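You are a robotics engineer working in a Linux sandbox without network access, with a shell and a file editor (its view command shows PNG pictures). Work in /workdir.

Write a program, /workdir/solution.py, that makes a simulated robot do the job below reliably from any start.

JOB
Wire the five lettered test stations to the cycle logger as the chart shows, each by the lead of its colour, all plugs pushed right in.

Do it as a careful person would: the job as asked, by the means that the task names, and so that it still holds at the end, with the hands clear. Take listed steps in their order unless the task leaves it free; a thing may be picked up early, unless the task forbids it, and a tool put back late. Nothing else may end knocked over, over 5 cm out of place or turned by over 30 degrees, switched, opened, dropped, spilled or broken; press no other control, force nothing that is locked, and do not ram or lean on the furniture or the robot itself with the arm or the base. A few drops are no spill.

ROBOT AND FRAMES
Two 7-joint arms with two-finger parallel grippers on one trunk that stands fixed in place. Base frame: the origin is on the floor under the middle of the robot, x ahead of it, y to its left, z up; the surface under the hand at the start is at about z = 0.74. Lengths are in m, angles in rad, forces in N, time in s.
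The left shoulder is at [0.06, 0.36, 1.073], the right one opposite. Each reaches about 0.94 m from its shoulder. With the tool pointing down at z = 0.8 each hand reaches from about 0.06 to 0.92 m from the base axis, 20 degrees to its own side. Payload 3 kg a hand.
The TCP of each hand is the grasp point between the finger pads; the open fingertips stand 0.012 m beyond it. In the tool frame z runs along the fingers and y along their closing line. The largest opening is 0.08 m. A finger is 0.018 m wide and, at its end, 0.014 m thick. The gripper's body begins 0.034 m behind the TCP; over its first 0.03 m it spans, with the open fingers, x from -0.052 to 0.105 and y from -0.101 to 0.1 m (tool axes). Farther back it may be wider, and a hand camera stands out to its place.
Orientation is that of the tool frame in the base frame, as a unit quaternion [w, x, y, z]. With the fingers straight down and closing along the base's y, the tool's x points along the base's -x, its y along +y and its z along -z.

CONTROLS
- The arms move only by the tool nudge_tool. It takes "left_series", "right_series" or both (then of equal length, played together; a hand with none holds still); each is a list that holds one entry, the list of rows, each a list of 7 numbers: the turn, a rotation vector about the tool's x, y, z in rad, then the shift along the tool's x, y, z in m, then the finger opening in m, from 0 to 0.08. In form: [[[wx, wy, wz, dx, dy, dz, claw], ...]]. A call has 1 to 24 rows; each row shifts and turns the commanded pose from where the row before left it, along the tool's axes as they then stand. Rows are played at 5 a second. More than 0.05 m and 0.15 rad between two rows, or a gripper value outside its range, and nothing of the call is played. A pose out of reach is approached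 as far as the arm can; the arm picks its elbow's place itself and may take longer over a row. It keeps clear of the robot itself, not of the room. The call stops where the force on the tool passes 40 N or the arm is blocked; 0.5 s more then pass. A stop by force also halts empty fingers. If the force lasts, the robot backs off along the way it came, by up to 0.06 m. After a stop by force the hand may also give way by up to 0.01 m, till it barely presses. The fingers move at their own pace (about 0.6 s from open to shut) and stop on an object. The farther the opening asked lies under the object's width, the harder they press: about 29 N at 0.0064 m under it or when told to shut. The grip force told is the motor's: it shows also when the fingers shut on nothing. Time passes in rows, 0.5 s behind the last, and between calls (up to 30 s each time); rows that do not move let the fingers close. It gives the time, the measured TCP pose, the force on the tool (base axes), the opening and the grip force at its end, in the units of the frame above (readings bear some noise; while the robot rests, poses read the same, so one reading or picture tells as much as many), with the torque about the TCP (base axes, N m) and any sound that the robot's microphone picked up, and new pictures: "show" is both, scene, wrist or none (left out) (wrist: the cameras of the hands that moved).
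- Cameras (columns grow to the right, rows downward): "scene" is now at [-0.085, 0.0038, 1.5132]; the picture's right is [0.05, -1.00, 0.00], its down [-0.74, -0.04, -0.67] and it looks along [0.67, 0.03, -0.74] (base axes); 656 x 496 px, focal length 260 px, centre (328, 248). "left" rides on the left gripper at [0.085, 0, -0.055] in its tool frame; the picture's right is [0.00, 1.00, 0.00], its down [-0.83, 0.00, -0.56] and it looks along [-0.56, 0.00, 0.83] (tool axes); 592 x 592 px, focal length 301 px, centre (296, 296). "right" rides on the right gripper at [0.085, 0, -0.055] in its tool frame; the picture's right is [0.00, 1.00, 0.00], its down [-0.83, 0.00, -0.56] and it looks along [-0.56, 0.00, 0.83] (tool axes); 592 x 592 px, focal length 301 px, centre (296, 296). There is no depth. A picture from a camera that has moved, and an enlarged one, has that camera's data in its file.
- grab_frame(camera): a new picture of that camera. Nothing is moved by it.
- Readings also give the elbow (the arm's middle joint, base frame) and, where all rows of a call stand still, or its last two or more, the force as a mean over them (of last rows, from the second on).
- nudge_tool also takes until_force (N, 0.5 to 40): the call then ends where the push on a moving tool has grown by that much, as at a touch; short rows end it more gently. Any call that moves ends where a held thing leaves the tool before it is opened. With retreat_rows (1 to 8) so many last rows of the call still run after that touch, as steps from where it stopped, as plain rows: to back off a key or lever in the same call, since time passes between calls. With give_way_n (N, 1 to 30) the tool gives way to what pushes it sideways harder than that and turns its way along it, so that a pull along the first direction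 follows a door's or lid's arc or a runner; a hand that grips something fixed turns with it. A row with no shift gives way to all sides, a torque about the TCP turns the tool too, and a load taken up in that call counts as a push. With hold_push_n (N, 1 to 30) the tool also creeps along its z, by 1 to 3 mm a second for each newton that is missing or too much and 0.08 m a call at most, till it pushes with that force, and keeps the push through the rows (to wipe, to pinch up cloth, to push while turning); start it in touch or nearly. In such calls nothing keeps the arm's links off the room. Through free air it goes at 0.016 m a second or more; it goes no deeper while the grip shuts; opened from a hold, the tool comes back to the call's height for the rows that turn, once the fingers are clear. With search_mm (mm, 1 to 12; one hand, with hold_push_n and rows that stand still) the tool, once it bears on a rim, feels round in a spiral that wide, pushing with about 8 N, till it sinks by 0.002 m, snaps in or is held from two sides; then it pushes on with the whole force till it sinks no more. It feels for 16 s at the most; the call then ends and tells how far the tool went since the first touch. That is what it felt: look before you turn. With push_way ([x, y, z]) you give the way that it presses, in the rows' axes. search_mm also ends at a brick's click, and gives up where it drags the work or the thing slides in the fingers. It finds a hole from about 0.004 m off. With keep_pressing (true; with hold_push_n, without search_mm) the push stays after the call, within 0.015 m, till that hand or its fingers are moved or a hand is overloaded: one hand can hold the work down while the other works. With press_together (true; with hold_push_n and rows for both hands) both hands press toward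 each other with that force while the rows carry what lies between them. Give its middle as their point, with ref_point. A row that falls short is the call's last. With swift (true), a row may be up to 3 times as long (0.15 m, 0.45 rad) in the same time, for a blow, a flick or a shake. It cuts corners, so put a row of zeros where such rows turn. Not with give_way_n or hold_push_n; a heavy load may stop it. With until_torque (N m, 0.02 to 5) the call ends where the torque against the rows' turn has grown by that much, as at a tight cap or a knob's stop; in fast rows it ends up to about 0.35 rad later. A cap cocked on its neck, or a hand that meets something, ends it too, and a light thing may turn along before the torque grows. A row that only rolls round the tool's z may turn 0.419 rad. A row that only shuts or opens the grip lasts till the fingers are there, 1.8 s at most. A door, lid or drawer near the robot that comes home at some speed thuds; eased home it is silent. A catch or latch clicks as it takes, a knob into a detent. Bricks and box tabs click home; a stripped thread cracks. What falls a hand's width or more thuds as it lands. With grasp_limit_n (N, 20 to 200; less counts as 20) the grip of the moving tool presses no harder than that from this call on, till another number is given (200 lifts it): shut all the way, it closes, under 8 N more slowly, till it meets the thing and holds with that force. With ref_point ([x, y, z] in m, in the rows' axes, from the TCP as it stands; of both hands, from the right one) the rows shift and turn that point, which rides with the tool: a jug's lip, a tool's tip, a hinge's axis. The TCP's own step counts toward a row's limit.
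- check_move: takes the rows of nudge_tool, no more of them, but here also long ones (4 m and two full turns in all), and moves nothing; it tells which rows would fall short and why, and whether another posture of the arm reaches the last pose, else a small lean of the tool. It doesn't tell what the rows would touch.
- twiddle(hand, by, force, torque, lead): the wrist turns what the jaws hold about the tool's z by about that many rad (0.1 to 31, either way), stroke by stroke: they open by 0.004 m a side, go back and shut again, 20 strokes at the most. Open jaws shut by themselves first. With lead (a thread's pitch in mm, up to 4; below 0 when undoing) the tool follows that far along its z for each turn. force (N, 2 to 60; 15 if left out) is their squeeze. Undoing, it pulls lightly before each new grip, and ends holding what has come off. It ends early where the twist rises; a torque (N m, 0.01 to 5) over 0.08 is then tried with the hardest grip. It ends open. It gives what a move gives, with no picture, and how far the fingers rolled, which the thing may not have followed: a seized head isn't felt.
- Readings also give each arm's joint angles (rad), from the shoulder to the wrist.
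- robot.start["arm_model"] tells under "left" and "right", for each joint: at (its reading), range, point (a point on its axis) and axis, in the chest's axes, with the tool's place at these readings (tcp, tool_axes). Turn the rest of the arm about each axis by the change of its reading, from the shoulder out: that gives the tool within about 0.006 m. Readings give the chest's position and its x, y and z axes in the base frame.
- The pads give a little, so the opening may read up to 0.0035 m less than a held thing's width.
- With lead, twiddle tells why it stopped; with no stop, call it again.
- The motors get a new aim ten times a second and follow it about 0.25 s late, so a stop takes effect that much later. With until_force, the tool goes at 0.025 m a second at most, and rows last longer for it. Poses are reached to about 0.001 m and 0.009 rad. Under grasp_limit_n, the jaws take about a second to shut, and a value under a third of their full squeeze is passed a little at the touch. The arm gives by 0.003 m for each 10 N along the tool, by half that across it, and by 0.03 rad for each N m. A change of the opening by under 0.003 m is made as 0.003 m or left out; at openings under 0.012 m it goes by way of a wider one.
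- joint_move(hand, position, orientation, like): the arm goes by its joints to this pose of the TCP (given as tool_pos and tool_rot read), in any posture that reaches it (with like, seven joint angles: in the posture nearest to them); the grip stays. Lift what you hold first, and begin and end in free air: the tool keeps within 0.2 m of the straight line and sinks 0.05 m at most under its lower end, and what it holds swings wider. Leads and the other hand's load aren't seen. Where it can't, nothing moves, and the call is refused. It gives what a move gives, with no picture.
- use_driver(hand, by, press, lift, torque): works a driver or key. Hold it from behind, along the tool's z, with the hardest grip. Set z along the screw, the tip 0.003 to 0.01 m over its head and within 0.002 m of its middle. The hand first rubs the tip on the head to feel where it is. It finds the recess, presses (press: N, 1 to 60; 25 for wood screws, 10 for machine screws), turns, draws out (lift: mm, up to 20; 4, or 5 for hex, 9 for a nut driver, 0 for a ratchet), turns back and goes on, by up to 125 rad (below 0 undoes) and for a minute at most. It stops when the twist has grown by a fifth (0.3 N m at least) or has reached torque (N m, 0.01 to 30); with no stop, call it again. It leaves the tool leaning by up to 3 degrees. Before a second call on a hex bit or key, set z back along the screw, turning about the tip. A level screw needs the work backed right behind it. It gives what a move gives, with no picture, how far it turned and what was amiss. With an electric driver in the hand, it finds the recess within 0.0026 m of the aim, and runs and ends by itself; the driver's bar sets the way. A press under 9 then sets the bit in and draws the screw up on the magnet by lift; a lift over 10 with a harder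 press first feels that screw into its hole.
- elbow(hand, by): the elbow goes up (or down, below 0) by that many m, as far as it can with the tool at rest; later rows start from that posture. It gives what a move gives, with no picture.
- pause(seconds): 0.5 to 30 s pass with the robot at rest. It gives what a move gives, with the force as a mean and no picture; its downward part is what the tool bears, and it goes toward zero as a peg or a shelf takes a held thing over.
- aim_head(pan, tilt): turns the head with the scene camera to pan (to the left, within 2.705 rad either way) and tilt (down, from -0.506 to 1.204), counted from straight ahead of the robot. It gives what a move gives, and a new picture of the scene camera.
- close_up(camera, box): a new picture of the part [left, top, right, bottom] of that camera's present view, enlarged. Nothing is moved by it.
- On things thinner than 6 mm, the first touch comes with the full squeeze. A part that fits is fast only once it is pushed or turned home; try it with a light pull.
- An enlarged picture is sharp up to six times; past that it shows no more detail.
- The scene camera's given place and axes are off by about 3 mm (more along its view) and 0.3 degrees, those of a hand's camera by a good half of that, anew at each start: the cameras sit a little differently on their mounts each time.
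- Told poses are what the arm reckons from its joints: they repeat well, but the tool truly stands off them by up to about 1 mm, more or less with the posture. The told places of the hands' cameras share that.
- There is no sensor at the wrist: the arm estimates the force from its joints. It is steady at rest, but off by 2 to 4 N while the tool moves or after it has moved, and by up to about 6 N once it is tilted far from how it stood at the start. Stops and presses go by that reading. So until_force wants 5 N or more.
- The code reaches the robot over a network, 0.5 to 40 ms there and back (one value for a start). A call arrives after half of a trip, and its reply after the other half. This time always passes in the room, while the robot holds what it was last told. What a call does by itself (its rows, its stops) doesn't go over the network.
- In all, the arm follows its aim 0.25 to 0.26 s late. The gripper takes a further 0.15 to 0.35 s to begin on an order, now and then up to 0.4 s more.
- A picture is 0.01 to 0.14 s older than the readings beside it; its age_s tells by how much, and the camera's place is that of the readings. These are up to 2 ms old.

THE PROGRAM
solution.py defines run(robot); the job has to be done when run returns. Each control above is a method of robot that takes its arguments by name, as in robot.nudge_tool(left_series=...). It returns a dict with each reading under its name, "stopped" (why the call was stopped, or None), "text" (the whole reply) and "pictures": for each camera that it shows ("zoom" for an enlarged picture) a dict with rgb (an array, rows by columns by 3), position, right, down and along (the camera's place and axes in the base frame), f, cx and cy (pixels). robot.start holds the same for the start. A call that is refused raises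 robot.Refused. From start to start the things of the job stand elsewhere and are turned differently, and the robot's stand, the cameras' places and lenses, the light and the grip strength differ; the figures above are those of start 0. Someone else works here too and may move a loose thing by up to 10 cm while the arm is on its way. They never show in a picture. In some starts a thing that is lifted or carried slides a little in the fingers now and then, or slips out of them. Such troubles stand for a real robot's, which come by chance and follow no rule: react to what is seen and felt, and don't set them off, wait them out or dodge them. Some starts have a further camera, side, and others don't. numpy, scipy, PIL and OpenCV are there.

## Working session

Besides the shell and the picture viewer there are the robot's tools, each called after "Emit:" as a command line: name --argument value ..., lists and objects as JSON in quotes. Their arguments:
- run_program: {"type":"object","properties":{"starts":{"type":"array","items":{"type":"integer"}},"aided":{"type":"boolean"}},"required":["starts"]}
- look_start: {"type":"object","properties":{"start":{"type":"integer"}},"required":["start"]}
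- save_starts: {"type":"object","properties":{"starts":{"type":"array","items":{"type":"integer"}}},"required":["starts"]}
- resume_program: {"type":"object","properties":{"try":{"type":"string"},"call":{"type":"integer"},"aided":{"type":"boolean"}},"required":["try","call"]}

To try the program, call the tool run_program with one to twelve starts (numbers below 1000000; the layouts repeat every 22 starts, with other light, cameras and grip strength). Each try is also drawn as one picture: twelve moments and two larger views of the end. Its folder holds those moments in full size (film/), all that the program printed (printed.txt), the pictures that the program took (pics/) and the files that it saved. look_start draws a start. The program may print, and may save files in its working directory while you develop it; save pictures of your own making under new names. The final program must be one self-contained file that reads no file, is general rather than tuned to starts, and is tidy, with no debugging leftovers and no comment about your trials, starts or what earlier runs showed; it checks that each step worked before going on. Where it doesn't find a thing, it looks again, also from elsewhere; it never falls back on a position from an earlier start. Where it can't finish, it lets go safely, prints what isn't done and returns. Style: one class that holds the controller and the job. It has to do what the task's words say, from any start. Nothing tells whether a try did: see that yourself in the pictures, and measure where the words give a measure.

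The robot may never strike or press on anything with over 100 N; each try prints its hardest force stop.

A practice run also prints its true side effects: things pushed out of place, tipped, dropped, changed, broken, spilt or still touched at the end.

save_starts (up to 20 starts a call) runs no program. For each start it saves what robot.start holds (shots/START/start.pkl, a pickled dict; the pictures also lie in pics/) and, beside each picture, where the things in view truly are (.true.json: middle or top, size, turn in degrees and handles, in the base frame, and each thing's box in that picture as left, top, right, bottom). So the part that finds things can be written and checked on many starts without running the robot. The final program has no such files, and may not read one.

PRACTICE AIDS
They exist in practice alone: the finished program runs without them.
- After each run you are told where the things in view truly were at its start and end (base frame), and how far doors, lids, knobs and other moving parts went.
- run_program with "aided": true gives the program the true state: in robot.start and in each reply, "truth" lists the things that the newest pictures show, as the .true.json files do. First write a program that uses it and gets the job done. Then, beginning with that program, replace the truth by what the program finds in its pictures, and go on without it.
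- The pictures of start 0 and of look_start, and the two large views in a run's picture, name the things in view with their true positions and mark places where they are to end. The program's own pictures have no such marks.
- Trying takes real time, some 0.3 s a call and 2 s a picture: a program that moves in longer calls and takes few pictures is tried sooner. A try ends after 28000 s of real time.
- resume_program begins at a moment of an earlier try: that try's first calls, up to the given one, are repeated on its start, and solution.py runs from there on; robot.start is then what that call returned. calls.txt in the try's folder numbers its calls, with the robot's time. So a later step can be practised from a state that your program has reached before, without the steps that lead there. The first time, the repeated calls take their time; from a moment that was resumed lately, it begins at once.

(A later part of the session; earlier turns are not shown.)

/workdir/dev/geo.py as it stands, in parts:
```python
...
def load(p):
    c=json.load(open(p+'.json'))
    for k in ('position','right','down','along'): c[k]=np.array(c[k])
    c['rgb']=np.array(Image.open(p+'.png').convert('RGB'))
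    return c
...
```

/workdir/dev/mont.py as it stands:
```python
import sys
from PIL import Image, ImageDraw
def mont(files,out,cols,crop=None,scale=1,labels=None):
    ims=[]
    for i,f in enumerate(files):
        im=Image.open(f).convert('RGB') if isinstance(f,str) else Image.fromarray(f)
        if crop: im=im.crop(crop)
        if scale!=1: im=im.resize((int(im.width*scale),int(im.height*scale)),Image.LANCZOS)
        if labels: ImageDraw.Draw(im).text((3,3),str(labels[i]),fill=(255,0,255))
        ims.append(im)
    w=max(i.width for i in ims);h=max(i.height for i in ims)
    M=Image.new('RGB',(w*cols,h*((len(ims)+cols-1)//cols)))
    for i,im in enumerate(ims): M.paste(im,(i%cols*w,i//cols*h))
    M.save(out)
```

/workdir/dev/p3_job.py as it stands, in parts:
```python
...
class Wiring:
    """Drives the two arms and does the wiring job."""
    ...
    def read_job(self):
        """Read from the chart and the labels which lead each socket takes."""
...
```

Emit:
run_program --starts '[12,13,14,15,16,17,18,19,20,21]'

```text
start 12: the program ran to its end; ended at 954 s after 449 calls; force stops 0; side effects: none; picture: runs/018_start12/film.png
truly, at the start (base frame, m): yellow test lead middle [0.542, 0.228, 0.744]; yellow plug middle [0.647, 0.257, 0.747], turned -90.0 degrees; yellow plug middle [0.64, 0.2, 0.747], turned -90.0 degrees; red test lead middle [0.691, 0.424, 0.743]; red plug middle [0.776, 0.479, 0.747], turned -59.0 degrees; red plug middle [0.805, 0.431, 0.747], turned -59.0 degrees; white test lead middle [0.537, -0.067, 0.743]; white plug middle [0.637, -0.029, 0.747], turned -84.0 degrees; white plug middle [0.643, -0.085, 0.747], turned -84.0 degrees; blue test lead middle [0.554, 0.09, 0.744]; blue plug middle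 [0.652, 0.101, 0.747], turned -102.0 degrees; blue plug middle [0.657, 0.046, 0.747], turned -97.0 degrees; orange test lead middle [0.503, -0.207, 0.743]; orange plug middle [0.606, -0.234, 0.747], turned -120.0 degrees; orange plug middle [0.578, -0.283, 0.747], turned -120.0 degrees
truly, at the end (base frame, m): yellow test lead middle [0.61, 0.242, 0.758]; yellow plug middle [0.707, 0.34, 0.782], turned -89.0 degrees; yellow plug middle [0.707, 0.155, 0.782], turned -90.0 degrees; red test lead middle [0.623, 0.193, 0.778]; red plug middle [0.707, 0.075, 0.782], turned -90.0 degrees; red plug middle [0.707, 0.27, 0.782], turned -90.0 degrees; white test lead middle [0.615, 0.073, 0.757]; white plug middle [0.707, -0.04, 0.782], turned -90.0 degrees; blue test lead middle [0.613, 0.005, 0.757]; blue plug middle [0.707, 0.115, 0.782], turned -90.0 degrees; blue plug middle [0.707, -0.11, 0.782], turned -90.0 degrees; orange test lead middle [0.611, -0.075, 0.757]; orange plug middle [0.707, -0.18, 0.782], turned -90.0 degrees

start 13: the program ran to its end; ended at 1117 s after 509 calls; force stops 0; side effects: none; picture: runs/018_start13/film.png
truly, at the start (base frame, m): yellow test lead middle [0.542, 0.137, 0.743]; yellow plug middle [0.649, 0.141, 0.747], turned -104.0 degrees; yellow plug middle [0.636, 0.086, 0.747], turned -104.0 degrees; red test lead middle [0.555, 0.277, 0.743]; red plug middle [0.661, 0.292, 0.747], turned -97.0 degrees; red plug middle [0.654, 0.237, 0.747], turned -97.0 degrees; white test lead middle [0.484, -0.201, 0.743]; white plug middle [0.577, -0.138, 0.748], turned -69.0 degrees; white plug middle [0.591, -0.201, 0.747], turned -75.0 degrees; blue test lead middle [0.557, -0.119, 0.743]; blue plug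 middle [0.628, -0.039, 0.747], turned -56.0 degrees; blue plug middle [0.659, -0.086, 0.747], turned -56.0 degrees; orange test lead middle [0.561, -0.362, 0.743]; orange plug middle [0.666, -0.339, 0.747], turned -93.0 degrees; orange plug middle [0.663, -0.395, 0.747], turned -93.0 degrees
truly, at the end (base frame, m): yellow test lead middle [0.609, 0.147, 0.756]; yellow plug middle [0.707, 0.24, 0.782], turned -89.0 degrees; yellow plug middle [0.707, 0.055, 0.782], turned -90.0 degrees; red test lead middle [0.645, 0.091, 0.773]; red plug middle [0.707, -0.025, 0.782], turned -90.0 degrees; red plug middle [0.707, 0.17, 0.782], turned -90.0 degrees; white test lead middle [0.631, -0.018, 0.763]; white plug middle [0.707, 0.095, 0.782], turned -90.0 degrees; white plug middle [0.707, -0.139, 0.782], turned -91.0 degrees; blue test lead middle [0.637, -0.074, 0.761]; blue plug middle [0.707, 0.015, 0.782], turned -90.0 degrees; blue plug middle [0.707, -0.21, 0.782], turned -91.0 degrees; orange test lead middle [0.622, -0.164, 0.775]; orange plug middle [0.707, -0.28, 0.782], turned -90.0 degrees; orange plug middle [0.707, -0.065, 0.782], turned -90.0 degrees

start 14: the program ran to its end; ended at 954 s after 445 calls; force stops 0; side effects: none; picture: runs/018_start14/film.png
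truly, at the start (base frame, m): yellow test lead middle [0.545, 0.13, 0.743]; yellow plug middle [0.623, 0.202, 0.747], turned -62.0 degrees; yellow plug middle [0.649, 0.153, 0.747], turned -62.0 degrees; red test lead middle [0.514, 0.355, 0.741]; red plug middle [0.62, 0.372, 0.747], turned -96.0 degrees; red plug middle [0.614, 0.316, 0.747], turned -96.0 degrees; white test lead middle [0.569, -0.091, 0.743]; white plug middle [0.673, -0.116, 0.748], turned -119.0 degrees; white plug middle [0.647, -0.166, 0.747], turned -117.0 degrees; blue test lead middle [0.614, -0.051, 0.744]; blue plug middle [0.689, 0.024, 0.747], turned -61.0 degrees; blue plug middle [0.719, -0.024, 0.747], turned -59.0 degrees; orange test lead middle [0.727, -0.403, 0.743]; orange plug middle [0.807, -0.333, 0.747], turned -64.0 degrees; orange plug middle [0.832, -0.383, 0.747], turned -64.0 degrees
truly, at the end (base frame, m): yellow test lead middle [0.659, 0.194, 0.755]; yellow plug middle [0.757, 0.29, 0.782], turned -90.0 degrees; yellow plug middle [0.757, 0.105, 0.782], turned -90.0 degrees; red test lead middle [0.659, 0.126, 0.758]; red plug middle [0.757, 0.22, 0.782], turned -90.0 degrees; red plug middle [0.757, 0.025, 0.782], turned -90.0 degrees; white test lead middle [0.664, 0.023, 0.757]; white plug middle [0.757, -0.09, 0.782], turned -91.0 degrees; blue test lead middle [0.663, -0.045, 0.758]; blue plug middle [0.757, 0.065, 0.782], turned -90.0 degrees; blue plug middle [0.757, -0.16, 0.782], turned -90.0 degrees; orange test lead middle [0.672, -0.114, 0.775]; orange plug middle [0.757, -0.23, 0.782], turned -90.0 degrees; orange plug middle [0.757, -0.015, 0.782], turned -91.0 degrees

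start 15: the program ran to its end; ended at 1023 s after 475 calls; force stops 1, the hardest at 55 N; side effects: none; picture: runs/018_start15/film.png
truly, at the start (base frame, m): yellow test lead middle [0.485, 0.208, 0.744]; yellow plug middle [0.58, 0.258, 0.747], turned -78.0 degrees; yellow plug middle [0.592, 0.203, 0.747], turned -77.0 degrees; red test lead middle [0.478, 0.385, 0.742]; red plug middle [0.569, 0.442, 0.747], turned -73.0 degrees; red plug middle [0.585, 0.388, 0.747], turned -73.0 degrees; white test lead middle [0.516, -0.065, 0.743]; white plug middle [0.609, -0.012, 0.747], turned -76.0 degrees; white plug middle [0.623, -0.066, 0.747], turned -76.0 degrees; blue test lead middle [0.51, 0.104, 0.743]; blue plug middle [0.603, 0.157, 0.747], turned -72.0 degrees; blue plug middle [0.616, 0.106, 0.747], turned -74.0 degrees; orange test lead middle [0.533, -0.262, 0.743]; orange plug middle [0.631, -0.22, 0.747], turned -82.0 degrees; orange plug middle [0.639, -0.275, 0.747], turned -82.0 degrees
truly, at the end (base frame, m): yellow test lead middle [0.609, 0.25, 0.756]; yellow plug middle [0.707, 0.34, 0.782], turned -90.0 degrees; yellow plug middle [0.707, 0.155, 0.782], turned -90.0 degrees; red test lead middle [0.609, 0.176, 0.758]; red plug middle [0.707, 0.27, 0.782], turned -90.0 degrees; red plug middle [0.707, 0.075, 0.782], turned -90.0 degrees; white test lead middle [0.614, 0.071, 0.758]; white plug middle [0.707, 0.195, 0.782], turned -90.0 degrees; white plug middle [0.707, -0.04, 0.782], turned -90.0 degrees; blue test lead middle [0.614, 0.007, 0.756]; blue plug middle [0.707, 0.115, 0.782], turned -90.0 degrees; blue plug middle [0.707, -0.11, 0.782], turned -91.0 degrees; orange test lead middle [0.622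, -0.065, 0.775]; orange plug middle [0.707, -0.18, 0.782], turned -90.0 degrees; orange plug middle [0.707, 0.035, 0.782], turned -90.0 degrees

start 16: the program ran to its end; ended at 17 s after 38 calls; force stops 0; side effects: none; picture: runs/018_start16/film.png
truly, at the start (base frame, m): yellow test lead middle [0.533, 0.064, 0.743]; yellow plug middle [0.63, 0.109, 0.747], turned -80.0 degrees; yellow plug middle [0.64, 0.054, 0.747], turned -80.0 degrees; red test lead middle [0.487, 0.214, 0.742]; red plug middle [0.557, 0.295, 0.747], turned -56.0 degrees; red plug middle [0.589, 0.248, 0.747], turned -56.0 degrees; white test lead middle [0.49, -0.218, 0.742]; white plug middle [0.59, -0.179, 0.747], turned -84.0 degrees; white plug middle [0.596, -0.235, 0.747], turned -84.0 degrees; blue test lead middle [0.539, -0.094, 0.743]; blue plug middle [0.635, -0.047, 0.747], turned -79.0 degrees; blue plug middle [0.645, -0.102, 0.747], turned -79.0 degrees; orange test lead middle [0.473, -0.358, 0.742]; orange plug middle [0.559, -0.295, 0.747], turned -69.0 degrees; orange plug middle [0.579, -0.347, 0.747], turned -69.0 degrees
truly, at the end (base frame, m): yellow test lead middle [0.533, 0.064, 0.743]; yellow plug middle [0.63, 0.109, 0.747], turned -80.0 degrees; yellow plug middle [0.64, 0.054, 0.747], turned -80.0 degrees; red test lead middle [0.487, 0.214, 0.742]; red plug middle [0.557, 0.295, 0.747], turned -56.0 degrees; red plug middle [0.589, 0.248, 0.747], turned -56.0 degrees; white test lead middle [0.49, -0.218, 0.742]; white plug middle [0.59, -0.179, 0.747], turned -84.0 degrees; white plug middle [0.596, -0.235, 0.747], turned -84.0 degrees; blue test lead middle [0.539, -0.094, 0.743]; blue plug middle [0.635, -0.047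, 0.747], turned -79.0 degrees; blue plug middle [0.645, -0.102, 0.747], turned -79.0 degrees; orange test lead middle [0.473, -0.358, 0.742]; orange plug middle [0.559, -0.295, 0.747], turned -69.0 degrees; orange plug middle [0.579, -0.347, 0.747], turned -69.0 degrees
Not done: nothing is wired, as the sockets and the chart could not be read.

start 17: the program ran to its end; ended at 1073 s after 513 calls; force stops 0; side effects: none; picture: runs/018_start17/film.png
truly, at the start (base frame, m): yellow test lead middle [0.596, 0.071, 0.743]; yellow plug middle [0.703, 0.069, 0.747], turned -106.0 degrees; yellow plug middle [0.688, 0.016, 0.747], turned -106.0 degrees; red test lead middle [0.574, 0.244, 0.743]; red plug middle [0.68, 0.259, 0.747], turned -97.0 degrees; red plug middle [0.673, 0.204, 0.747], turned -97.0 degrees; white test lead middle [0.556, -0.18, 0.744]; white plug middle [0.662, -0.212, 0.747], turned -117.0 degrees; white plug middle [0.633, -0.24, 0.747], turned -113.0 degrees; blue test lead middle [0.572, -0.092, 0.743]; blue plug middle [0.665, -0.041, 0.747], turned -80.0 degrees; blue plug middle [0.682, -0.101, 0.747], turned -78.0 degrees; orange test lead middle [0.572, -0.292, 0.743]; orange plug middle [0.679, -0.32, 0.747], turned -128.0 degrees; orange plug middle [0.644, -0.364, 0.747], turned -128.0 degrees
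truly, at the end (base frame, m): yellow test lead middle [0.659, 0.092, 0.758]; yellow plug middle [0.757, 0.19, 0.782], turned -90.0 degrees; yellow plug middle [0.757, 0.005, 0.782], turned -90.0 degrees; red test lead middle [0.664, 0.021, 0.778]; red plug middle [0.757, -0.075, 0.782], turned -89.0 degrees; red plug middle [0.757, 0.12, 0.782], turned -90.0 degrees; white test lead middle [0.665, -0.076, 0.758]; white plug middle [0.757, 0.045, 0.782], turned -90.0 degrees; white plug middle [0.757, -0.19, 0.782], turned -91.0 degrees; blue test lead middle [0.663, -0.146, 0.757]; blue plug middle [0.757, -0.035, 0.782], turned -90.0 degrees; blue plug middle [0.757, -0.26, 0.782], turned -90.0 degrees; orange test lead middle [0.662, -0.231, 0.757]; orange plug middle [0.757, -0.115, 0.782], turned -90.0 degrees; orange plug middle [0.757, -0.33, 0.782], turned -90.0 degrees

start 18: the program ran to its end; ended at 865 s after 400 calls; force stops 0; side effects: none; picture: runs/018_start18/film.png
truly, at the start (base frame, m): yellow test lead middle [0.555, 0.184, 0.743]; yellow plug middle [0.632, 0.258, 0.747], turned -61.0 degrees; yellow plug middle [0.659, 0.209, 0.747], turned -61.0 degrees; red test lead middle [0.566, 0.403, 0.743]; red plug middle [0.661, 0.451, 0.747], turned -78.0 degrees; red plug middle [0.672, 0.396, 0.747], turned -78.0 degrees; white test lead middle [0.552, -0.202, 0.743]; white plug middle [0.63, -0.153, 0.747], turned -71.0 degrees; white plug middle [0.658, -0.17, 0.747], turned -64.0 degrees; blue test lead middle [0.518, 0.007, 0.743]; blue plug middle [0.61, 0.061, 0.747], turned -75.0 degrees; blue plug middle [0.625, 0.007, 0.747], turned -75.0 degrees; orange test lead middle [0.519, -0.368, 0.743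]; orange plug middle [0.597, -0.317, 0.747], turned -72.0 degrees; orange plug middle [0.632, -0.345, 0.747], turned -73.0 degrees
truly, at the end (base frame, m): yellow test lead middle [0.609, 0.194, 0.757]; yellow plug middle [0.707, 0.29, 0.782], turned -90.0 degrees; yellow plug middle [0.707, 0.105, 0.782], turned -90.0 degrees; red test lead middle [0.622, 0.114, 0.779]; red plug middle [0.707, 0.025, 0.782], turned -90.0 degrees; red plug middle [0.707, 0.22, 0.782], turned -90.0 degrees; white test lead middle [0.615, 0.023, 0.758]; white plug middle [0.707, 0.145, 0.782], turned -89.0 degrees; white plug middle [0.707, -0.09, 0.782], turned -90.0 degrees; blue test lead middle [0.614, -0.041, 0.755]; blue plug middle [0.707, 0.065, 0.782], turned -90.0 degrees; blue plug middle [0.707, -0.16, 0.782], turned -90.0 degrees; orange test lead middle [0.611, -0.124, 0.759]; orange plug middle [0.707, -0.015, 0.782], turned -90.0 degrees; orange plug middle [0.707, -0.23, 0.782], turned -90.0 degrees

start 19: the program ran to its end; ended at 941 s after 444 calls; force stops 0; side effects: none; picture: runs/018_start19/film.png
truly, at the start (base frame, m): yellow test lead middle [0.502, 0.155, 0.743]; yellow plug middle [0.593, 0.193, 0.747], turned -85.0 degrees; yellow plug middle [0.619, 0.13, 0.747], turned -92.0 degrees; red test lead middle [0.568, 0.275, 0.743]; red plug middle [0.645, 0.347, 0.747], turned -61.0 degrees; red plug middle [0.673, 0.3, 0.747], turned -64.0 degrees; white test lead middle [0.492, -0.149, 0.742]; white plug middle [0.599, -0.146, 0.747], turned -104.0 degrees; white plug middle [0.586, -0.201, 0.747], turned -104.0 degrees; blue test lead middle [0.522, -0.015, 0.743]; blue plug middle [0.6, 0.058, 0.747],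 turned -62.0 degrees; blue plug middle [0.626, 0.009, 0.747], turned -62.0 degrees; orange test lead middle [0.517, -0.318, 0.743]; orange plug middle [0.619, -0.352, 0.747], turned -124.0 degrees; orange plug middle [0.588, -0.399, 0.747], turned -124.0 degrees
truly, at the end (base frame, m): yellow test lead middle [0.609, 0.149, 0.757]; yellow plug middle [0.707, 0.24, 0.782], turned -90.0 degrees; yellow plug middle [0.707, 0.055, 0.782], turned -90.0 degrees; red test lead middle [0.622, 0.066, 0.779]; red plug middle [0.707, -0.025, 0.782], turned -90.0 degrees; red plug middle [0.707, 0.17, 0.782], turned -90.0 degrees; white test lead middle [0.615, -0.028, 0.758]; white plug middle [0.707, 0.095, 0.782], turned -90.0 degrees; white plug middle [0.707, -0.14, 0.782], turned -90.0 degrees; blue test lead middle [0.614, -0.091, 0.755]; blue plug middle [0.707, 0.015, 0.782], turned -90.0 degrees; blue plug middle [0.707, -0.21, 0.782], turned -90.0 degrees; orange test lead middle [0.622, -0.165, 0.775]; orange plug middle [0.707, -0.28, 0.782], turned -90.0 degrees; orange plug middle [0.707, -0.065, 0.782], turned -90.0 degrees

start 20: the program ran to its end; ended at 968 s after 469 calls; force stops 0; side effects: none; picture: runs/018_start20/film.png
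truly, at the start (base frame, m): yellow test lead middle [0.504, 0.241, 0.743]; yellow plug middle [0.614, 0.235, 0.747], turned -104.0 degrees; yellow plug middle [0.59, 0.184, 0.747], turned -108.0 degrees; red test lead middle [0.633, 0.45, 0.743]; red plug middle [0.738, 0.469, 0.747], turned -95.0 degrees; red plug middle [0.733, 0.413, 0.747], turned -95.0 degrees; white test lead middle [0.527, -0.063, 0.743]; white plug middle [0.624, -0.018, 0.747], turned -80.0 degrees; white plug middle [0.633, -0.074, 0.747], turned -80.0 degrees; blue test lead middle [0.529, 0.094, 0.743]; blue plug middle [0.634, 0.125, 0.747], turned -87.0 degrees; blue plug middle [0.632, 0.067, 0.747], turned -92.0 degrees; orange test lead middle [0.536, -0.237, 0.743]; orange plug middle [0.619, -0.169, 0.747], turned -66.0 degrees; orange plug middle [0.642, -0.22, 0.747], turned -66.0 degrees
truly, at the end (base frame, m): yellow test lead middle [0.61, 0.241, 0.758]; yellow plug middle [0.707, 0.34, 0.782], turned -90.0 degrees; yellow plug middle [0.707, 0.155, 0.782], turned -90.0 degrees; red test lead middle [0.609, 0.169, 0.775]; red plug middle [0.707, 0.075, 0.782], turned -90.0 degrees; red plug middle [0.707, 0.27, 0.782], turned -90.0 degrees; white test lead middle [0.615, 0.073, 0.757]; white plug middle [0.707, 0.195, 0.782], turned -90.0 degrees; white plug middle [0.707, -0.04, 0.782], turned -90.0 degrees; blue test lead middle [0.613, 0.005, 0.757]; blue plug middle [0.707, 0.115, 0.782], turned -90.0 degrees; blue plug middle [0.707, -0.11, 0.782], turned -90.0 degrees; orange test lead middle [0.611, -0.075, 0.758]; orange plug middle [0.707, 0.035, 0.782], turned -90.0 degrees; orange plug middle [0.707, -0.18, 0.782], turned -90.0 degrees

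start 21: the program ran to its end; ended at 1012 s after 473 calls; force stops 0; side effects: none; picture: runs/018_start21/film.png
truly, at the start (base frame, m): yellow test lead middle [0.485, 0.21, 0.742]; yellow plug middle [0.591, 0.221, 0.747], turned -99.0 degrees; yellow plug middle [0.582, 0.166, 0.747], turned -99.0 degrees; red test lead middle [0.557, 0.354, 0.743]; red plug middle [0.663, 0.34, 0.747], turned -113.0 degrees; red plug middle [0.641, 0.288, 0.747], turned -113.0 degrees; white test lead middle [0.479, -0.081, 0.742]; white plug middle [0.586, -0.077, 0.747], turned -103.0 degrees; white plug middle [0.574, -0.132, 0.747], turned -103.0 degrees; blue test lead middle [0.542, 0.098, 0.743]; blue plug middle [0.651, 0.116, 0.747], turned -102.0 degrees; blue plug middle [0.639, 0.061, 0.747], turned -102.0 degrees; orange test lead middle [0.492, -0.272, 0.742]; orange plug middle [0.599, -0.277, 0.747], turned -108.0 degrees; orange plug middle [0.582, -0.33, 0.747], turned -108.0 degrees
truly, at the end (base frame, m): yellow test lead middle [0.609, 0.195, 0.756]; yellow plug middle [0.707, 0.29, 0.782], turned -90.0 degrees; yellow plug middle [0.707, 0.105, 0.782], turned -90.0 degrees; red test lead middle [0.621, 0.116, 0.779]; red plug middle [0.707, 0.025, 0.782], turned -90.0 degrees; red plug middle [0.707, 0.22, 0.782], turned -90.0 degrees; white test lead middle [0.615, 0.023, 0.758]; white plug middle [0.707, 0.145, 0.782], turned -90.0 degrees; white plug middle [0.707, -0.09, 0.782], turned -91.0 degrees; blue test lead middle [0.613, -0.045, 0.755]; blue plug middle [0.707, 0.065, 0.782], turned -90.0 degrees; blue plug middle [0.707, -0.16, 0.782], turned -90.0 degrees; orange test lead middle [0.622, -0.115,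 0.775]; orange plug middle [0.707, -0.23, 0.782], turned -90.0 degrees; orange plug middle [0.707, -0.015, 0.782], turned -90.0 degrees
```

```bash
cd /workdir/dev; cat > t_read.py <<'EOF'
# replay read_job from the recorded pictures
from replay import *
class Done(Exception): pass
for run in sys.argv[1:]:
    fs=[f[:-5] for f in sorted(glob.glob(f'../runs/{run}/pics/*_zoom.json')) if json.load(open(f))['position'][2]>1.3]
    print(run,[f[-8:-5] for f in fs[:30]])
    w=Wiring.__new__(Wiring);it=iter(fs);w.look=lambda *a:load(next(it));w.aim_head=lambda *a:print(' pose',a)
    fr,fc=w.find_rig,w.find_chart
    def rig():
        r=fr();print('  rig',r and [(s is not None,bool(y)) for s,y in r]);return r
    def chart():
        r=fc();print('  chart',r and [(a is not None,c,b is not None) for a,c,b in r]);return r
    w.find_rig,w.find_chart=rig,chart
    try: print(w.read_job())
    except StopIteration: print('ran out')
EOF
python t_read.py 018_start16; ls ../runs/018_start16/pics | grep png | tr '\n' ' '
```

```text
018_start16 ['013', '014', '015', '016', '017', '018', '020', '021', '022', '023', '024', '025', '027', '028', '029', '030', '031', '032', '034', '035', '036', '037', '038', '039']
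 pose (0.0, 0.72)
  rig [(True, True), (True, True), (True, False), (True, False), (True, False), (True, False), (True, False), (True, True), (True, True), (True, True)]
  chart None
 pose (0.15, 0.6)
  rig [(True, True), (True, True), (True, False), (True, False), (True, False), (True, False), (True, False), (True, True), (True, True), (True, True)]
  chart None
 pose (-0.15, 0.8)
  rig [(True, True), (True, True), (True, False), (True, False), (True, False), (True, False), (True, False), (True, True), (True, True), (True, True)]
  chart None
 pose (0.0, 0.5)
  rig [(True, True), (True, True), (True, False), (True, False), (True, False), (True, False), (True, False), (True, True), (True, True), (True, True)]
  chart None
False
000_left.png 000_right.png 000_scene.png 000_side.png 004_zoom.png 010_zoom.png 012_scene.png 013_zoom.png 014_zoom.png 015_zoom.png 016_zoom.png 017_zoom.png 018_zoom.png 019_scene.png 020_zoom.png 021_zoom.png 022_zoom.png 023_zoom.png 024_zoom.png 025_zoom.png 026_scene.png 027_zoom.png 028_zoom.png 029_zoom.png 030_zoom.png 031_zoom.png 032_zoom.png 033_scene.png 034_zoom.png 035_zoom.png 036_zoom.png 037_zoom.png 038_zoom.png 039_zoom.png 
```

```bash
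cd /workdir && ls && ls dev runs | head -120 && md5sum solution.py && wc -l solution.py && cat dev/t_read.py
```

```text
dev
pics
runs
shots
solution.py
start0
dev:
base.py
build.sh
final.sh
geo.py
heldset.py
lg.sh
m1.png
mk_col.py
mont.py
old
p0_head.py
p1_vision.py
p2_plugs.py
p2b_plan.py
p3_job.py
p9_dev.py
replay.py
show.py
t_col.py
t_col2.py
t_det.py
t_el.py
t_gl.py
t_head.py
t_held.py
t_hsv.py
t_hsv2.py
t_hsv3.py
t_map.py
t_maps.py
t_mem.py
t_one.py
t_opt.py
t_pad.py
t_pad2.py
t_pl.py
t_plan.py
t_read.py
t_rig.py
t_seat.py
t_sm.py
t_x.py
top.py
tops.py
v1_solution.py

runs:
002_start1
003_start0
004_start0
005_start0
006_start0
007_start0
008_start0
009_start0
009_start1
009_start10
009_start11
009_start2
009_start3
009_start4
009_start5
009_start6
009_start7
009_start8
009_start9
010_start0
011_start0
012_start1
012_start10
012_start11
012_start2
012_start3
012_start4
012_start5
012_start6
012_start7
012_start8
012_start9
013_start11
013_start3
013_start9
014_start1
014_start10
014_start11
014_start3
014_start4
014_start6
014_start8
014_start9
015_start22
015_start23
015_start26
016_start24
016_start25
016_start27
016_start28
016_start29
016_start30
016_start31
016_start32
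016_start33
017_start25
017_start28
017_start29
017_start30
017_start44
017_start45
017_start46
017_start47
017_start48
017_start49
018_start12
018_start13
018_start14
018_start15
018_start16
018_start17
ca8edec9dcd443ad07591a4ff0abef37  solution.py
1632 solution.py
# replay read_job from the recorded pictures
from replay import *
class Done(Exception): pass
for run in sys.argv[1:]:
    fs=[f[:-5] for f in sorted(glob.glob(f'../runs/{run}/pics/*_zoom.json')) if json.load(open(f))['position'][2]>1.3]
    print(run,[f[-8:-5] for f in fs[:30]])
    w=Wiring.__new__(Wiring);it=iter(fs);w.look=lambda *a:load(next(it));w.aim_head=lambda *a:print(' pose',a)
    fr,fc=w.find_rig,w.find_chart
    def rig():
        r=fr();print('  rig',r and [(s is not None,bool(y)) for s,y in r]);return r
    def chart():
        r=fc();print('  chart',r and [(a is not None,c,b is not None) for a,c,b in r]);return r
    w.find_rig,w.find_chart=rig,chart
    try: print(w.read_job())
    except StopIteration: print('ran out')
```

View /workdir/runs/018_start16/pics/018_zoom.png

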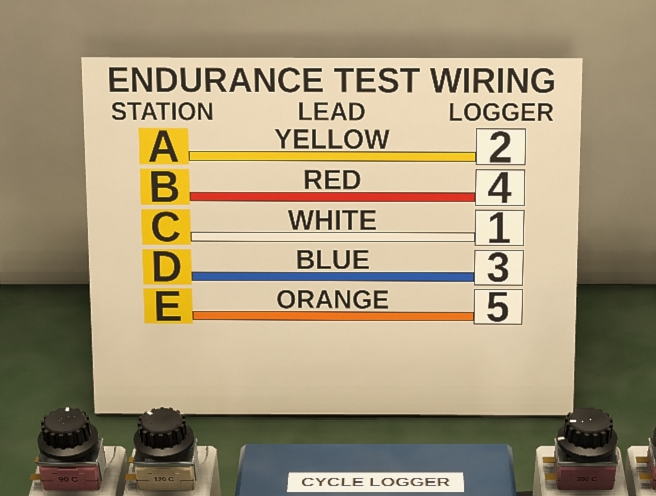

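```bash
cd /workdir && cat dev/p1_vision.py
```

```text
# ---------------------------------------------------------------- geometry

def heading(yaw):
    """Level unit vector(s) at this yaw."""
    return np.stack([np.cos(yaw), np.sin(yaw), np.zeros_like(yaw)], -1)


def turn(yaw, pitch=0.0):
    """Frame whose x points along the yaw and is raised by the pitch."""
    return Rotation.from_euler("ZY", [yaw, -pitch]).as_matrix()


def tool_frame(yaw, tilt):
    """Fingers down and leaning toward the yaw by the tilt, the camera behind them."""
    return turn(yaw, tilt) @ np.diag([-1.0, 1.0, -1.0])


def wrap(angle):
    return (angle + np.pi) % (2 * np.pi) - np.pi


def ramp(value, low, high):
    return np.clip((value - low) / (high - low + 1e-9), 0.0, 1.0)


def camera_axes(picture):
    return np.array([picture["right"], picture["down"], picture["along"]], float)


def project(picture, points):
    """Pixel indices (column, row) of points in the base frame."""
    local = (np.asarray(points) - picture["position"]) @ camera_axes(picture).T
    centre = np.array([picture["cx"], picture["cy"]]) - 0.5
    return centre + picture["f"] * local[..., :2] / np.maximum(local[..., 2:], 1e-3)


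def sight_lines(picture, pixels):
    centre = np.array([picture["cx"], picture["cy"]]) - 0.5
    flat = (np.asarray(pixels, float) - centre) / picture["f"]
    return np.concatenate([flat, np.ones_like(flat[..., :1])], -1) @ camera_axes(picture)


def at_height(picture, pixels, z):
    """Where the pixels' lines of sight meet the level plane z."""
    rays = sight_lines(picture, pixels)
    return picture["position"] + rays * (z - picture["position"][2]) / np.minimum(rays[..., 2:], -1e-3)


def pixels_per_metre(picture, point):
    return picture["f"] / max((point - picture["position"]) @ picture["along"], 1e-3)


def sample(image, pixels):
    """Bilinear values of an image at pixels of any array shape; zero outside it."""
    flat = np.asarray(pixels, np.float32).reshape(-1, 2)
    count = len(flat)
    flat = np.pad(flat, ((0, -count % 1024), (0, 0))).reshape(-1, 1024, 2)
    values = cv2.remap(image, np.clip(flat, -9, 9999), None, cv2.INTER_LINEAR)
    return values.reshape(-1, *image.shape[2:])[:count].reshape(pixels.shape[:-1] + image.shape[2:])


def grid(origin, down, right, rows, columns):
    """Points origin + r * down + c * right for all r in rows and c in columns."""
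    return origin + np.multiply.outer(rows, down)[:, None] + np.multiply.outer(columns, right)[None]


# ---------------------------------------------------------------- image tools

def smooth(picture, sigma=0.7):
    return cv2.GaussianBlur(picture["rgb"].astype(np.float32) / 255, (0, 0), sigma)


def disc(diameter):
    size = int(diameter) | 1
    return cv2.getStructuringElement(cv2.MORPH_ELLIPSE, (size, size))


def blobs(mask, least):
    """Pixel lists (column, row) of the connected parts of a mask."""
    count, labels, stats, _ = cv2.connectedComponentsWithStats(mask.astype(np.uint8))
    return [np.argwhere(labels == k)[:, ::-1].astype(float)
            for k in range(1, count) if stats[k, cv2.CC_STAT_AREA] >= least]


def tones(rgb):
    """Hue (from -40 to 320), saturation and value."""
    hue, saturation, value = np.moveaxis(cv2.cvtColor(rgb, cv2.COLOR_RGB2HSV), -1, 0)
    return np.where(hue > 320, hue - 360, hue), saturation, value


def without_glare(hue, saturation, value):
    """Glare pales a lead's colour, raises it in hue if it is warm and gives white the tint of the light."""
    glare, pale = ramp(value, 0.6, 0.8), ramp(-saturation, -0.8, -0.45)
    true_hue = np.where(hue < 110, np.minimum(hue / (1 + 0.34 * pale), 58), hue)
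    true_saturation = np.interp(saturation, (0, 0.28, 0.35, 0.41, 1), (0, 0.22, 0.34, 0.58, 1))
    return hue + glare * (true_hue - hue), saturation + glare * (true_saturation - saturation), value


def colour_map(hsv, colour, level=None):
    """How well each pixel has this colour, 0 to 1. White must outshine the level."""
    hue, saturation, value = hsv
    if colour == "white":
        return (ramp(-saturation, -0.34, -0.22) * ramp(value / level, 1.12, 1.42)).astype(np.float32)
    low, high, least = HUES[colour]
    window = ramp(hue, low - 2, low + 2) * ramp(-hue, -high - 2, -high + 2)
    return (window * ramp(saturation, least - 0.1, least + 0.1) * ramp(value, 0.08, 0.16)).astype(np.float32)


def yellowness(rgb):
    red, green, blue = np.moveaxis(rgb, -1, 0)
    return (np.minimum(red, 1.15 * green) - blue) / (red + green + 0.15)


def edge_samples(picture, starts, ends, count):
    """Pixels along straight edges, the unit normals to their right and the edges' lengths."""
    first, last = project(picture, starts), project(picture, ends)
    along = last - first
    length = np.linalg.norm(along, axis=-1)
    normal = np.stack([-along[..., 1], along[..., 0]], -1) / (length[..., None] + 1e-6)
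    share = ((np.arange(count) + 0.5) / count)[:, None]
    return first[..., None, :] + share * along[..., None, :], normal[..., None, :], length


def step_across(image, pixels, normal, reach):
    """Rise of the image along the normals, over a wide and a narrow span."""
    return sum(sample(image, pixels + span * normal) - sample(image, pixels - span * normal)
               for span in (reach, 0.4 * reach)) / 2


def maximise(score, guess, spread, reach, rounds=14, batch=240):
    """Cross-entropy search. score(candidates, reach) rates many candidates at once;
    reach, the span in pixels over which edges are felt, shrinks from round to round."""
    chance = np.random.default_rng(0)
    best, spread = np.array(guess, float), np.array(spread, float)
    mean, cover = best, np.diag(spread ** 2)
    for span in np.geomspace(*reach, rounds):
        trials = mean + chance.standard_normal((batch, len(best))) @ np.linalg.cholesky(cover).T
        trials[0] = best
        values = score(trials, span)
        elite = trials[np.argsort(-values)[:batch // 10]]
        best = elite[0]
        cover = 0.25 * cover + 0.75 * (elite - mean).T @ (elite - mean) / len(elite)
        mean = elite.mean(0)
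    return best, values.max()


# ---------------------------------------------------------------- hand camera

def fit_camera_offset(picture, tcp, axes):
    """True minus told place of a hand camera (tool axes), from its view of the shut pads."""
    mirror = np.array([1, -1, 1])
    corners = np.array(PAD_OUTLINE)
    starts = np.concatenate([corners[:-1], corners[1:] * mirror])
    ends = np.concatenate([corners[1:], corners[:-1] * mirror])
    brightness = np.log(smooth(picture).mean(-1) + 0.05)

    def score(offsets, reach):
        origin = (tcp - offsets @ axes.T)[:, None]
        pixels, normal, _ = edge_samples(picture, origin + starts @ axes.T, origin + ends @ axes.T, 12)
        return np.tanh(step_across(brightness, pixels, normal, reach)).mean((1, 2))

    return maximise(score, np.zeros(3), np.full(3, 0.0025), (30, 1.5), 20, 500)


# ---------------------------------------------------------------- sockets and labels

def find_rings(picture):
    """Places at socket height that look like a socket's ring, as (strength, point)."""
    z = TABLE_Z + SOCKET_HEIGHT
    tint = yellowness(smooth(picture, 0.5))
    angles = np.linspace(0, 2 * np.pi, 12, endpoint=False)
    circle = np.stack([np.zeros(12), np.cos(angles), np.sin(angles)], -1)
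    pixels = np.argwhere(cv2.dilate(tint, disc(25)) > 0.15)[:, ::-1]
    centres = at_height(picture, pixels, z)
    near = (centres[:, 0] > 0.4) & (centres[:, 0] < 1.05)
    pixels, centres = pixels[near], centres[near]
    if len(pixels) == 0:
        return []
    hole, ring, around = (sample(tint, project(picture, centres[:, None] + radius * circle))
                          for radius in (0.003, np.mean(RING_RADII), 0.013))
    response = np.zeros(tint.shape, np.float32)
    response[pixels[:, 1], pixels[:, 0]] = np.quantile(ring - np.maximum(hole, around), 0.3, axis=1)
    peaks = np.argwhere((response >= cv2.dilate(response, disc(11))) & (response > 0.03))
    return list(zip(response[tuple(peaks.T)], at_height(picture, peaks[:, ::-1], z)))


def find_socket_row(pictures):
    """The ten socket rings, from left to right, as points at socket height; or None."""
    points, strength = [], []
    for value, point in sorted((ring for p in pictures for ring in find_rings(p)), key=lambda r: -r[0]):
        if len(points) < 30 and all(np.linalg.norm(point - other) > 0.02 for other in points):
            points.append(point)
            strength.append(value)
    points, strength = np.array(points), np.array(strength)
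    best, best_sum = None, 0.0
    for first, second in itertools.combinations(points, 2):
        span = np.linalg.norm(second - first)
        members = np.flatnonzero(np.abs(np.cross(second - first, points - first)[:, 2]) < 0.004 * span)[:10]
        if len(members) == 10 and strength[members].sum() > best_sum:
            best, best_sum = points[members], strength[members].sum()
    if best is None:
        return None
    best = best[np.argsort(-best[:, 1])]
    gaps = np.linalg.norm(np.diff(best, axis=0), axis=1)
    return best if gaps.min() > 0.03 and gaps.max() < 0.12 else None


def fit_ring(picture, guess, yaw, spread, hidden=None):
    """Middle of the socket ring near the guess and the share of its outline that was seen.
    spread gives the doubt in the rig's axes; hidden masks pixels that must not count."""
    axes = turn(yaw)
    angles = np.linspace(0, 2 * np.pi, 40, endpoint=False)
    circle = np.stack([np.zeros(40), np.cos(angles), np.sin(angles)], -1) @ axes.T
    offsets = np.concatenate([radius * circle for radius in RING_RADII])
    outward = project(picture, guess + offsets) - project(picture, guess)
    tangent = np.concatenate([np.roll(half, -1, 0) - np.roll(half, 1, 0) for half in np.split(outward, 2)])
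    normal = np.stack([-tangent[:, 1], tangent[:, 0]], -1) / np.linalg.norm(tangent, axis=1)[:, None]
    normal *= (np.sign((normal * outward).sum(1)) * np.repeat([1, -1], 40))[:, None]
    tint = yellowness(smooth(picture))
    weight = np.ones(80) if hidden is None else 1 - sample(hidden, project(picture, guess + offsets))
    weight /= weight.sum() + 1e-6
    spread = np.array(spread)

    def contrast(shifts, reach):
        pixels = project(picture, (guess + shifts @ axes.T)[:, None] + offsets)
        return step_across(tint, pixels, normal, reach)

    def score(shifts, reach):
        return np.tanh(2.5 * contrast(shifts, reach)) @ weight - 0.002 * ((shifts / spread) ** 2).sum(1)

    scale = pixels_per_metre(picture, guess)
    shift, _ = maximise(score, np.zeros(3), spread, (0.0025 * scale, 1.2), 18, 400)
    return guess + axes @ shift, float((contrast(shift[None], 0.0008 * scale + 1)[0] > 0.1) @ weight)


def glyph(patch):
    """The dark sign in the middle of an upright colour patch, cut out at a standard size."""
    light = patch[..., :2].mean(-1)
    size = len(light)
    core = light[size // 5:-size // 5, size // 5:-size // 5]
    ink = 1 - ramp(light, *np.percentile(core, [4, 85]))
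    parts = blobs(ink > 0.45, size)
    parts = [p for p in parts if 0.3 * size < np.ptp(p[:, 1]) < 0.8 * size and np.ptp(p[:, 0]) < 0.8 * size]
    if not parts:
        return None
    part = min(parts, key=lambda p: np.linalg.norm(p.mean(0) - size / 2))
    (left, top), (right, bottom) = part.min(0).astype(int), part.max(0).astype(int) + 1
    sign = cv2.resize(ink[top:bottom, left:right].astype(np.float32), (16, 20), interpolation=cv2.INTER_AREA)
    sign = cv2.GaussianBlur(sign, (0, 0), 0.8).ravel()
    return (sign - sign.mean()) / (np.linalg.norm(sign - sign.mean()) + 1e-6)


def read_label(picture, socket, yaw):
    """The sign over a socket, and whether it is on yellow (a station) or white (the logger)."""
    span = np.linspace(-0.013, 0.013, 64)
    points = grid(socket + LABEL_RISE * UP, -UP, -turn(yaw)[:, 1], span, span)
    patch = sample(smooth(picture, 0.4), project(picture, points))
    return glyph(patch), np.percentile(yellowness(patch[12:-12, 12:-12]), 70) > 0.17


def pair_signs(seen, known):
    """For each seen sign the index of the known one that it is; None if in doubt."""
    if len(seen) != len(known) or any(sign is None for sign in (*seen, *known)):
        return None
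    likeness = np.array(seen) @ np.array(known).T
    rows, columns = linear_sum_assignment(-likeness)
    agreed = (likeness.argmax(1) == columns).sum() >= len(seen) - 1
    return columns if agreed and likeness[rows, columns].min() > 0.55 else None


# ---------------------------------------------------------------- chart

def find_chart_bars(picture):
    """End pixels (left, right) of the chart's coloured bars, by colour; or None."""
    rgb = smooth(picture, 0.5)
    light = rgb.min(-1)
    found = {}
    for colour in ("red", "orange", "blue"):
        found[colour] = []
        for part in blobs(colour_map(tones(rgb), colour) > 0.5, 40):
            middle = part.mean(0)
            along, across = np.linalg.svd(part - middle, full_matrices=False)[2]
            along *= np.sign(along[0])
            reach, width = (part - middle) @ along, 3.5 * np.std((part - middle) @ across)
            beside = middle + np.outer(reach[::5], along)
            paper = min(np.percentile(sample(light, beside + side * (width + 1) * across), 70) for side in (-1, 1))
            if np.ptp(reach) > max(14 * width, 40) and abs(along[1]) < 0.5 and paper > 0.3:
                found[colour].append(middle + np.outer([reach.min(), reach.max()], along))
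    for bars in itertools.product(*found.values()):
        lengths = [np.linalg.norm(bar[1] - bar[0]) for bar in bars]
        if max(lengths) < 1.2 * min(lengths) and np.ptp(bars, axis=0).max() < 0.9 * min(lengths):
            return dict(zip(found, bars))
    return None


def read_chart(picture):
    """The chart's rows as (station sign, lead colour, logger sign); or None."""
    bars = find_chart_bars(picture)
    if bars is None:
        return None
    rgb = smooth(picture, 0.5)
    ends = np.array(list(bars.values()))
    length = np.linalg.norm(ends[:, 1] - ends[:, 0], axis=1).mean()
    yellow = cv2.morphologyEx((colour_map(tones(rgb), "yellow") > 0.4).astype(np.uint8), cv2.MORPH_CLOSE,
                              disc(0.05 * length))
    dark = (rgb[..., 0] < 0.55 * np.median(rgb[yellow > 0, 0])) if yellow.any() else yellow
    letters = [(p.min(0) + p.max(0)) / 2 for p in blobs(dark, (0.04 * length) ** 2)
               if sample(yellow.astype(np.float32), p).mean() > 0.6 and np.ptp(p, axis=0).max() < 0.2 * length]
    letters = sorted((p for p in letters if np.linalg.norm(p - ends[:, 0].mean(0)) < 0.7 * length),
                     key=lambda p: p[1])
    if len(letters) != 5:
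        return None
    rows = np.linalg.norm(ends[:, None, 0] - np.array(letters), axis=-1).argmin(1)
    if len(set(rows)) != 3:
        return None
    slope, base = np.polyfit(rows, ends.reshape(3, 4), 1)
    span = np.linspace(-0.55, 0.55, 64)
    colours, signs = [], []
    for row, letter in enumerate(letters):
        left, right = (base + row * slope).reshape(2, 2)
        bar = right - left
        digit = right + 0.09 * bar - 0.25 * slope[2:]
        stripe = tones(sample(rgb, left + np.linspace(0.1, 0.9, 30)[None, :, None] * bar))
        colours.append([colour_map(stripe, colour).mean() for colour in HUES] + [0.2])
        signs.append([glyph(sample(rgb, grid(centre, down, 0.17 * bar, span, span)))
                      for centre, down in ((letter, slope[:2]), (digit, slope[2:]))])
    chosen = linear_sum_assignment(-np.array(colours))[1]
    return [(letter, COLOURS[k], digit) for (letter, digit), k in zip(signs, chosen)]
```

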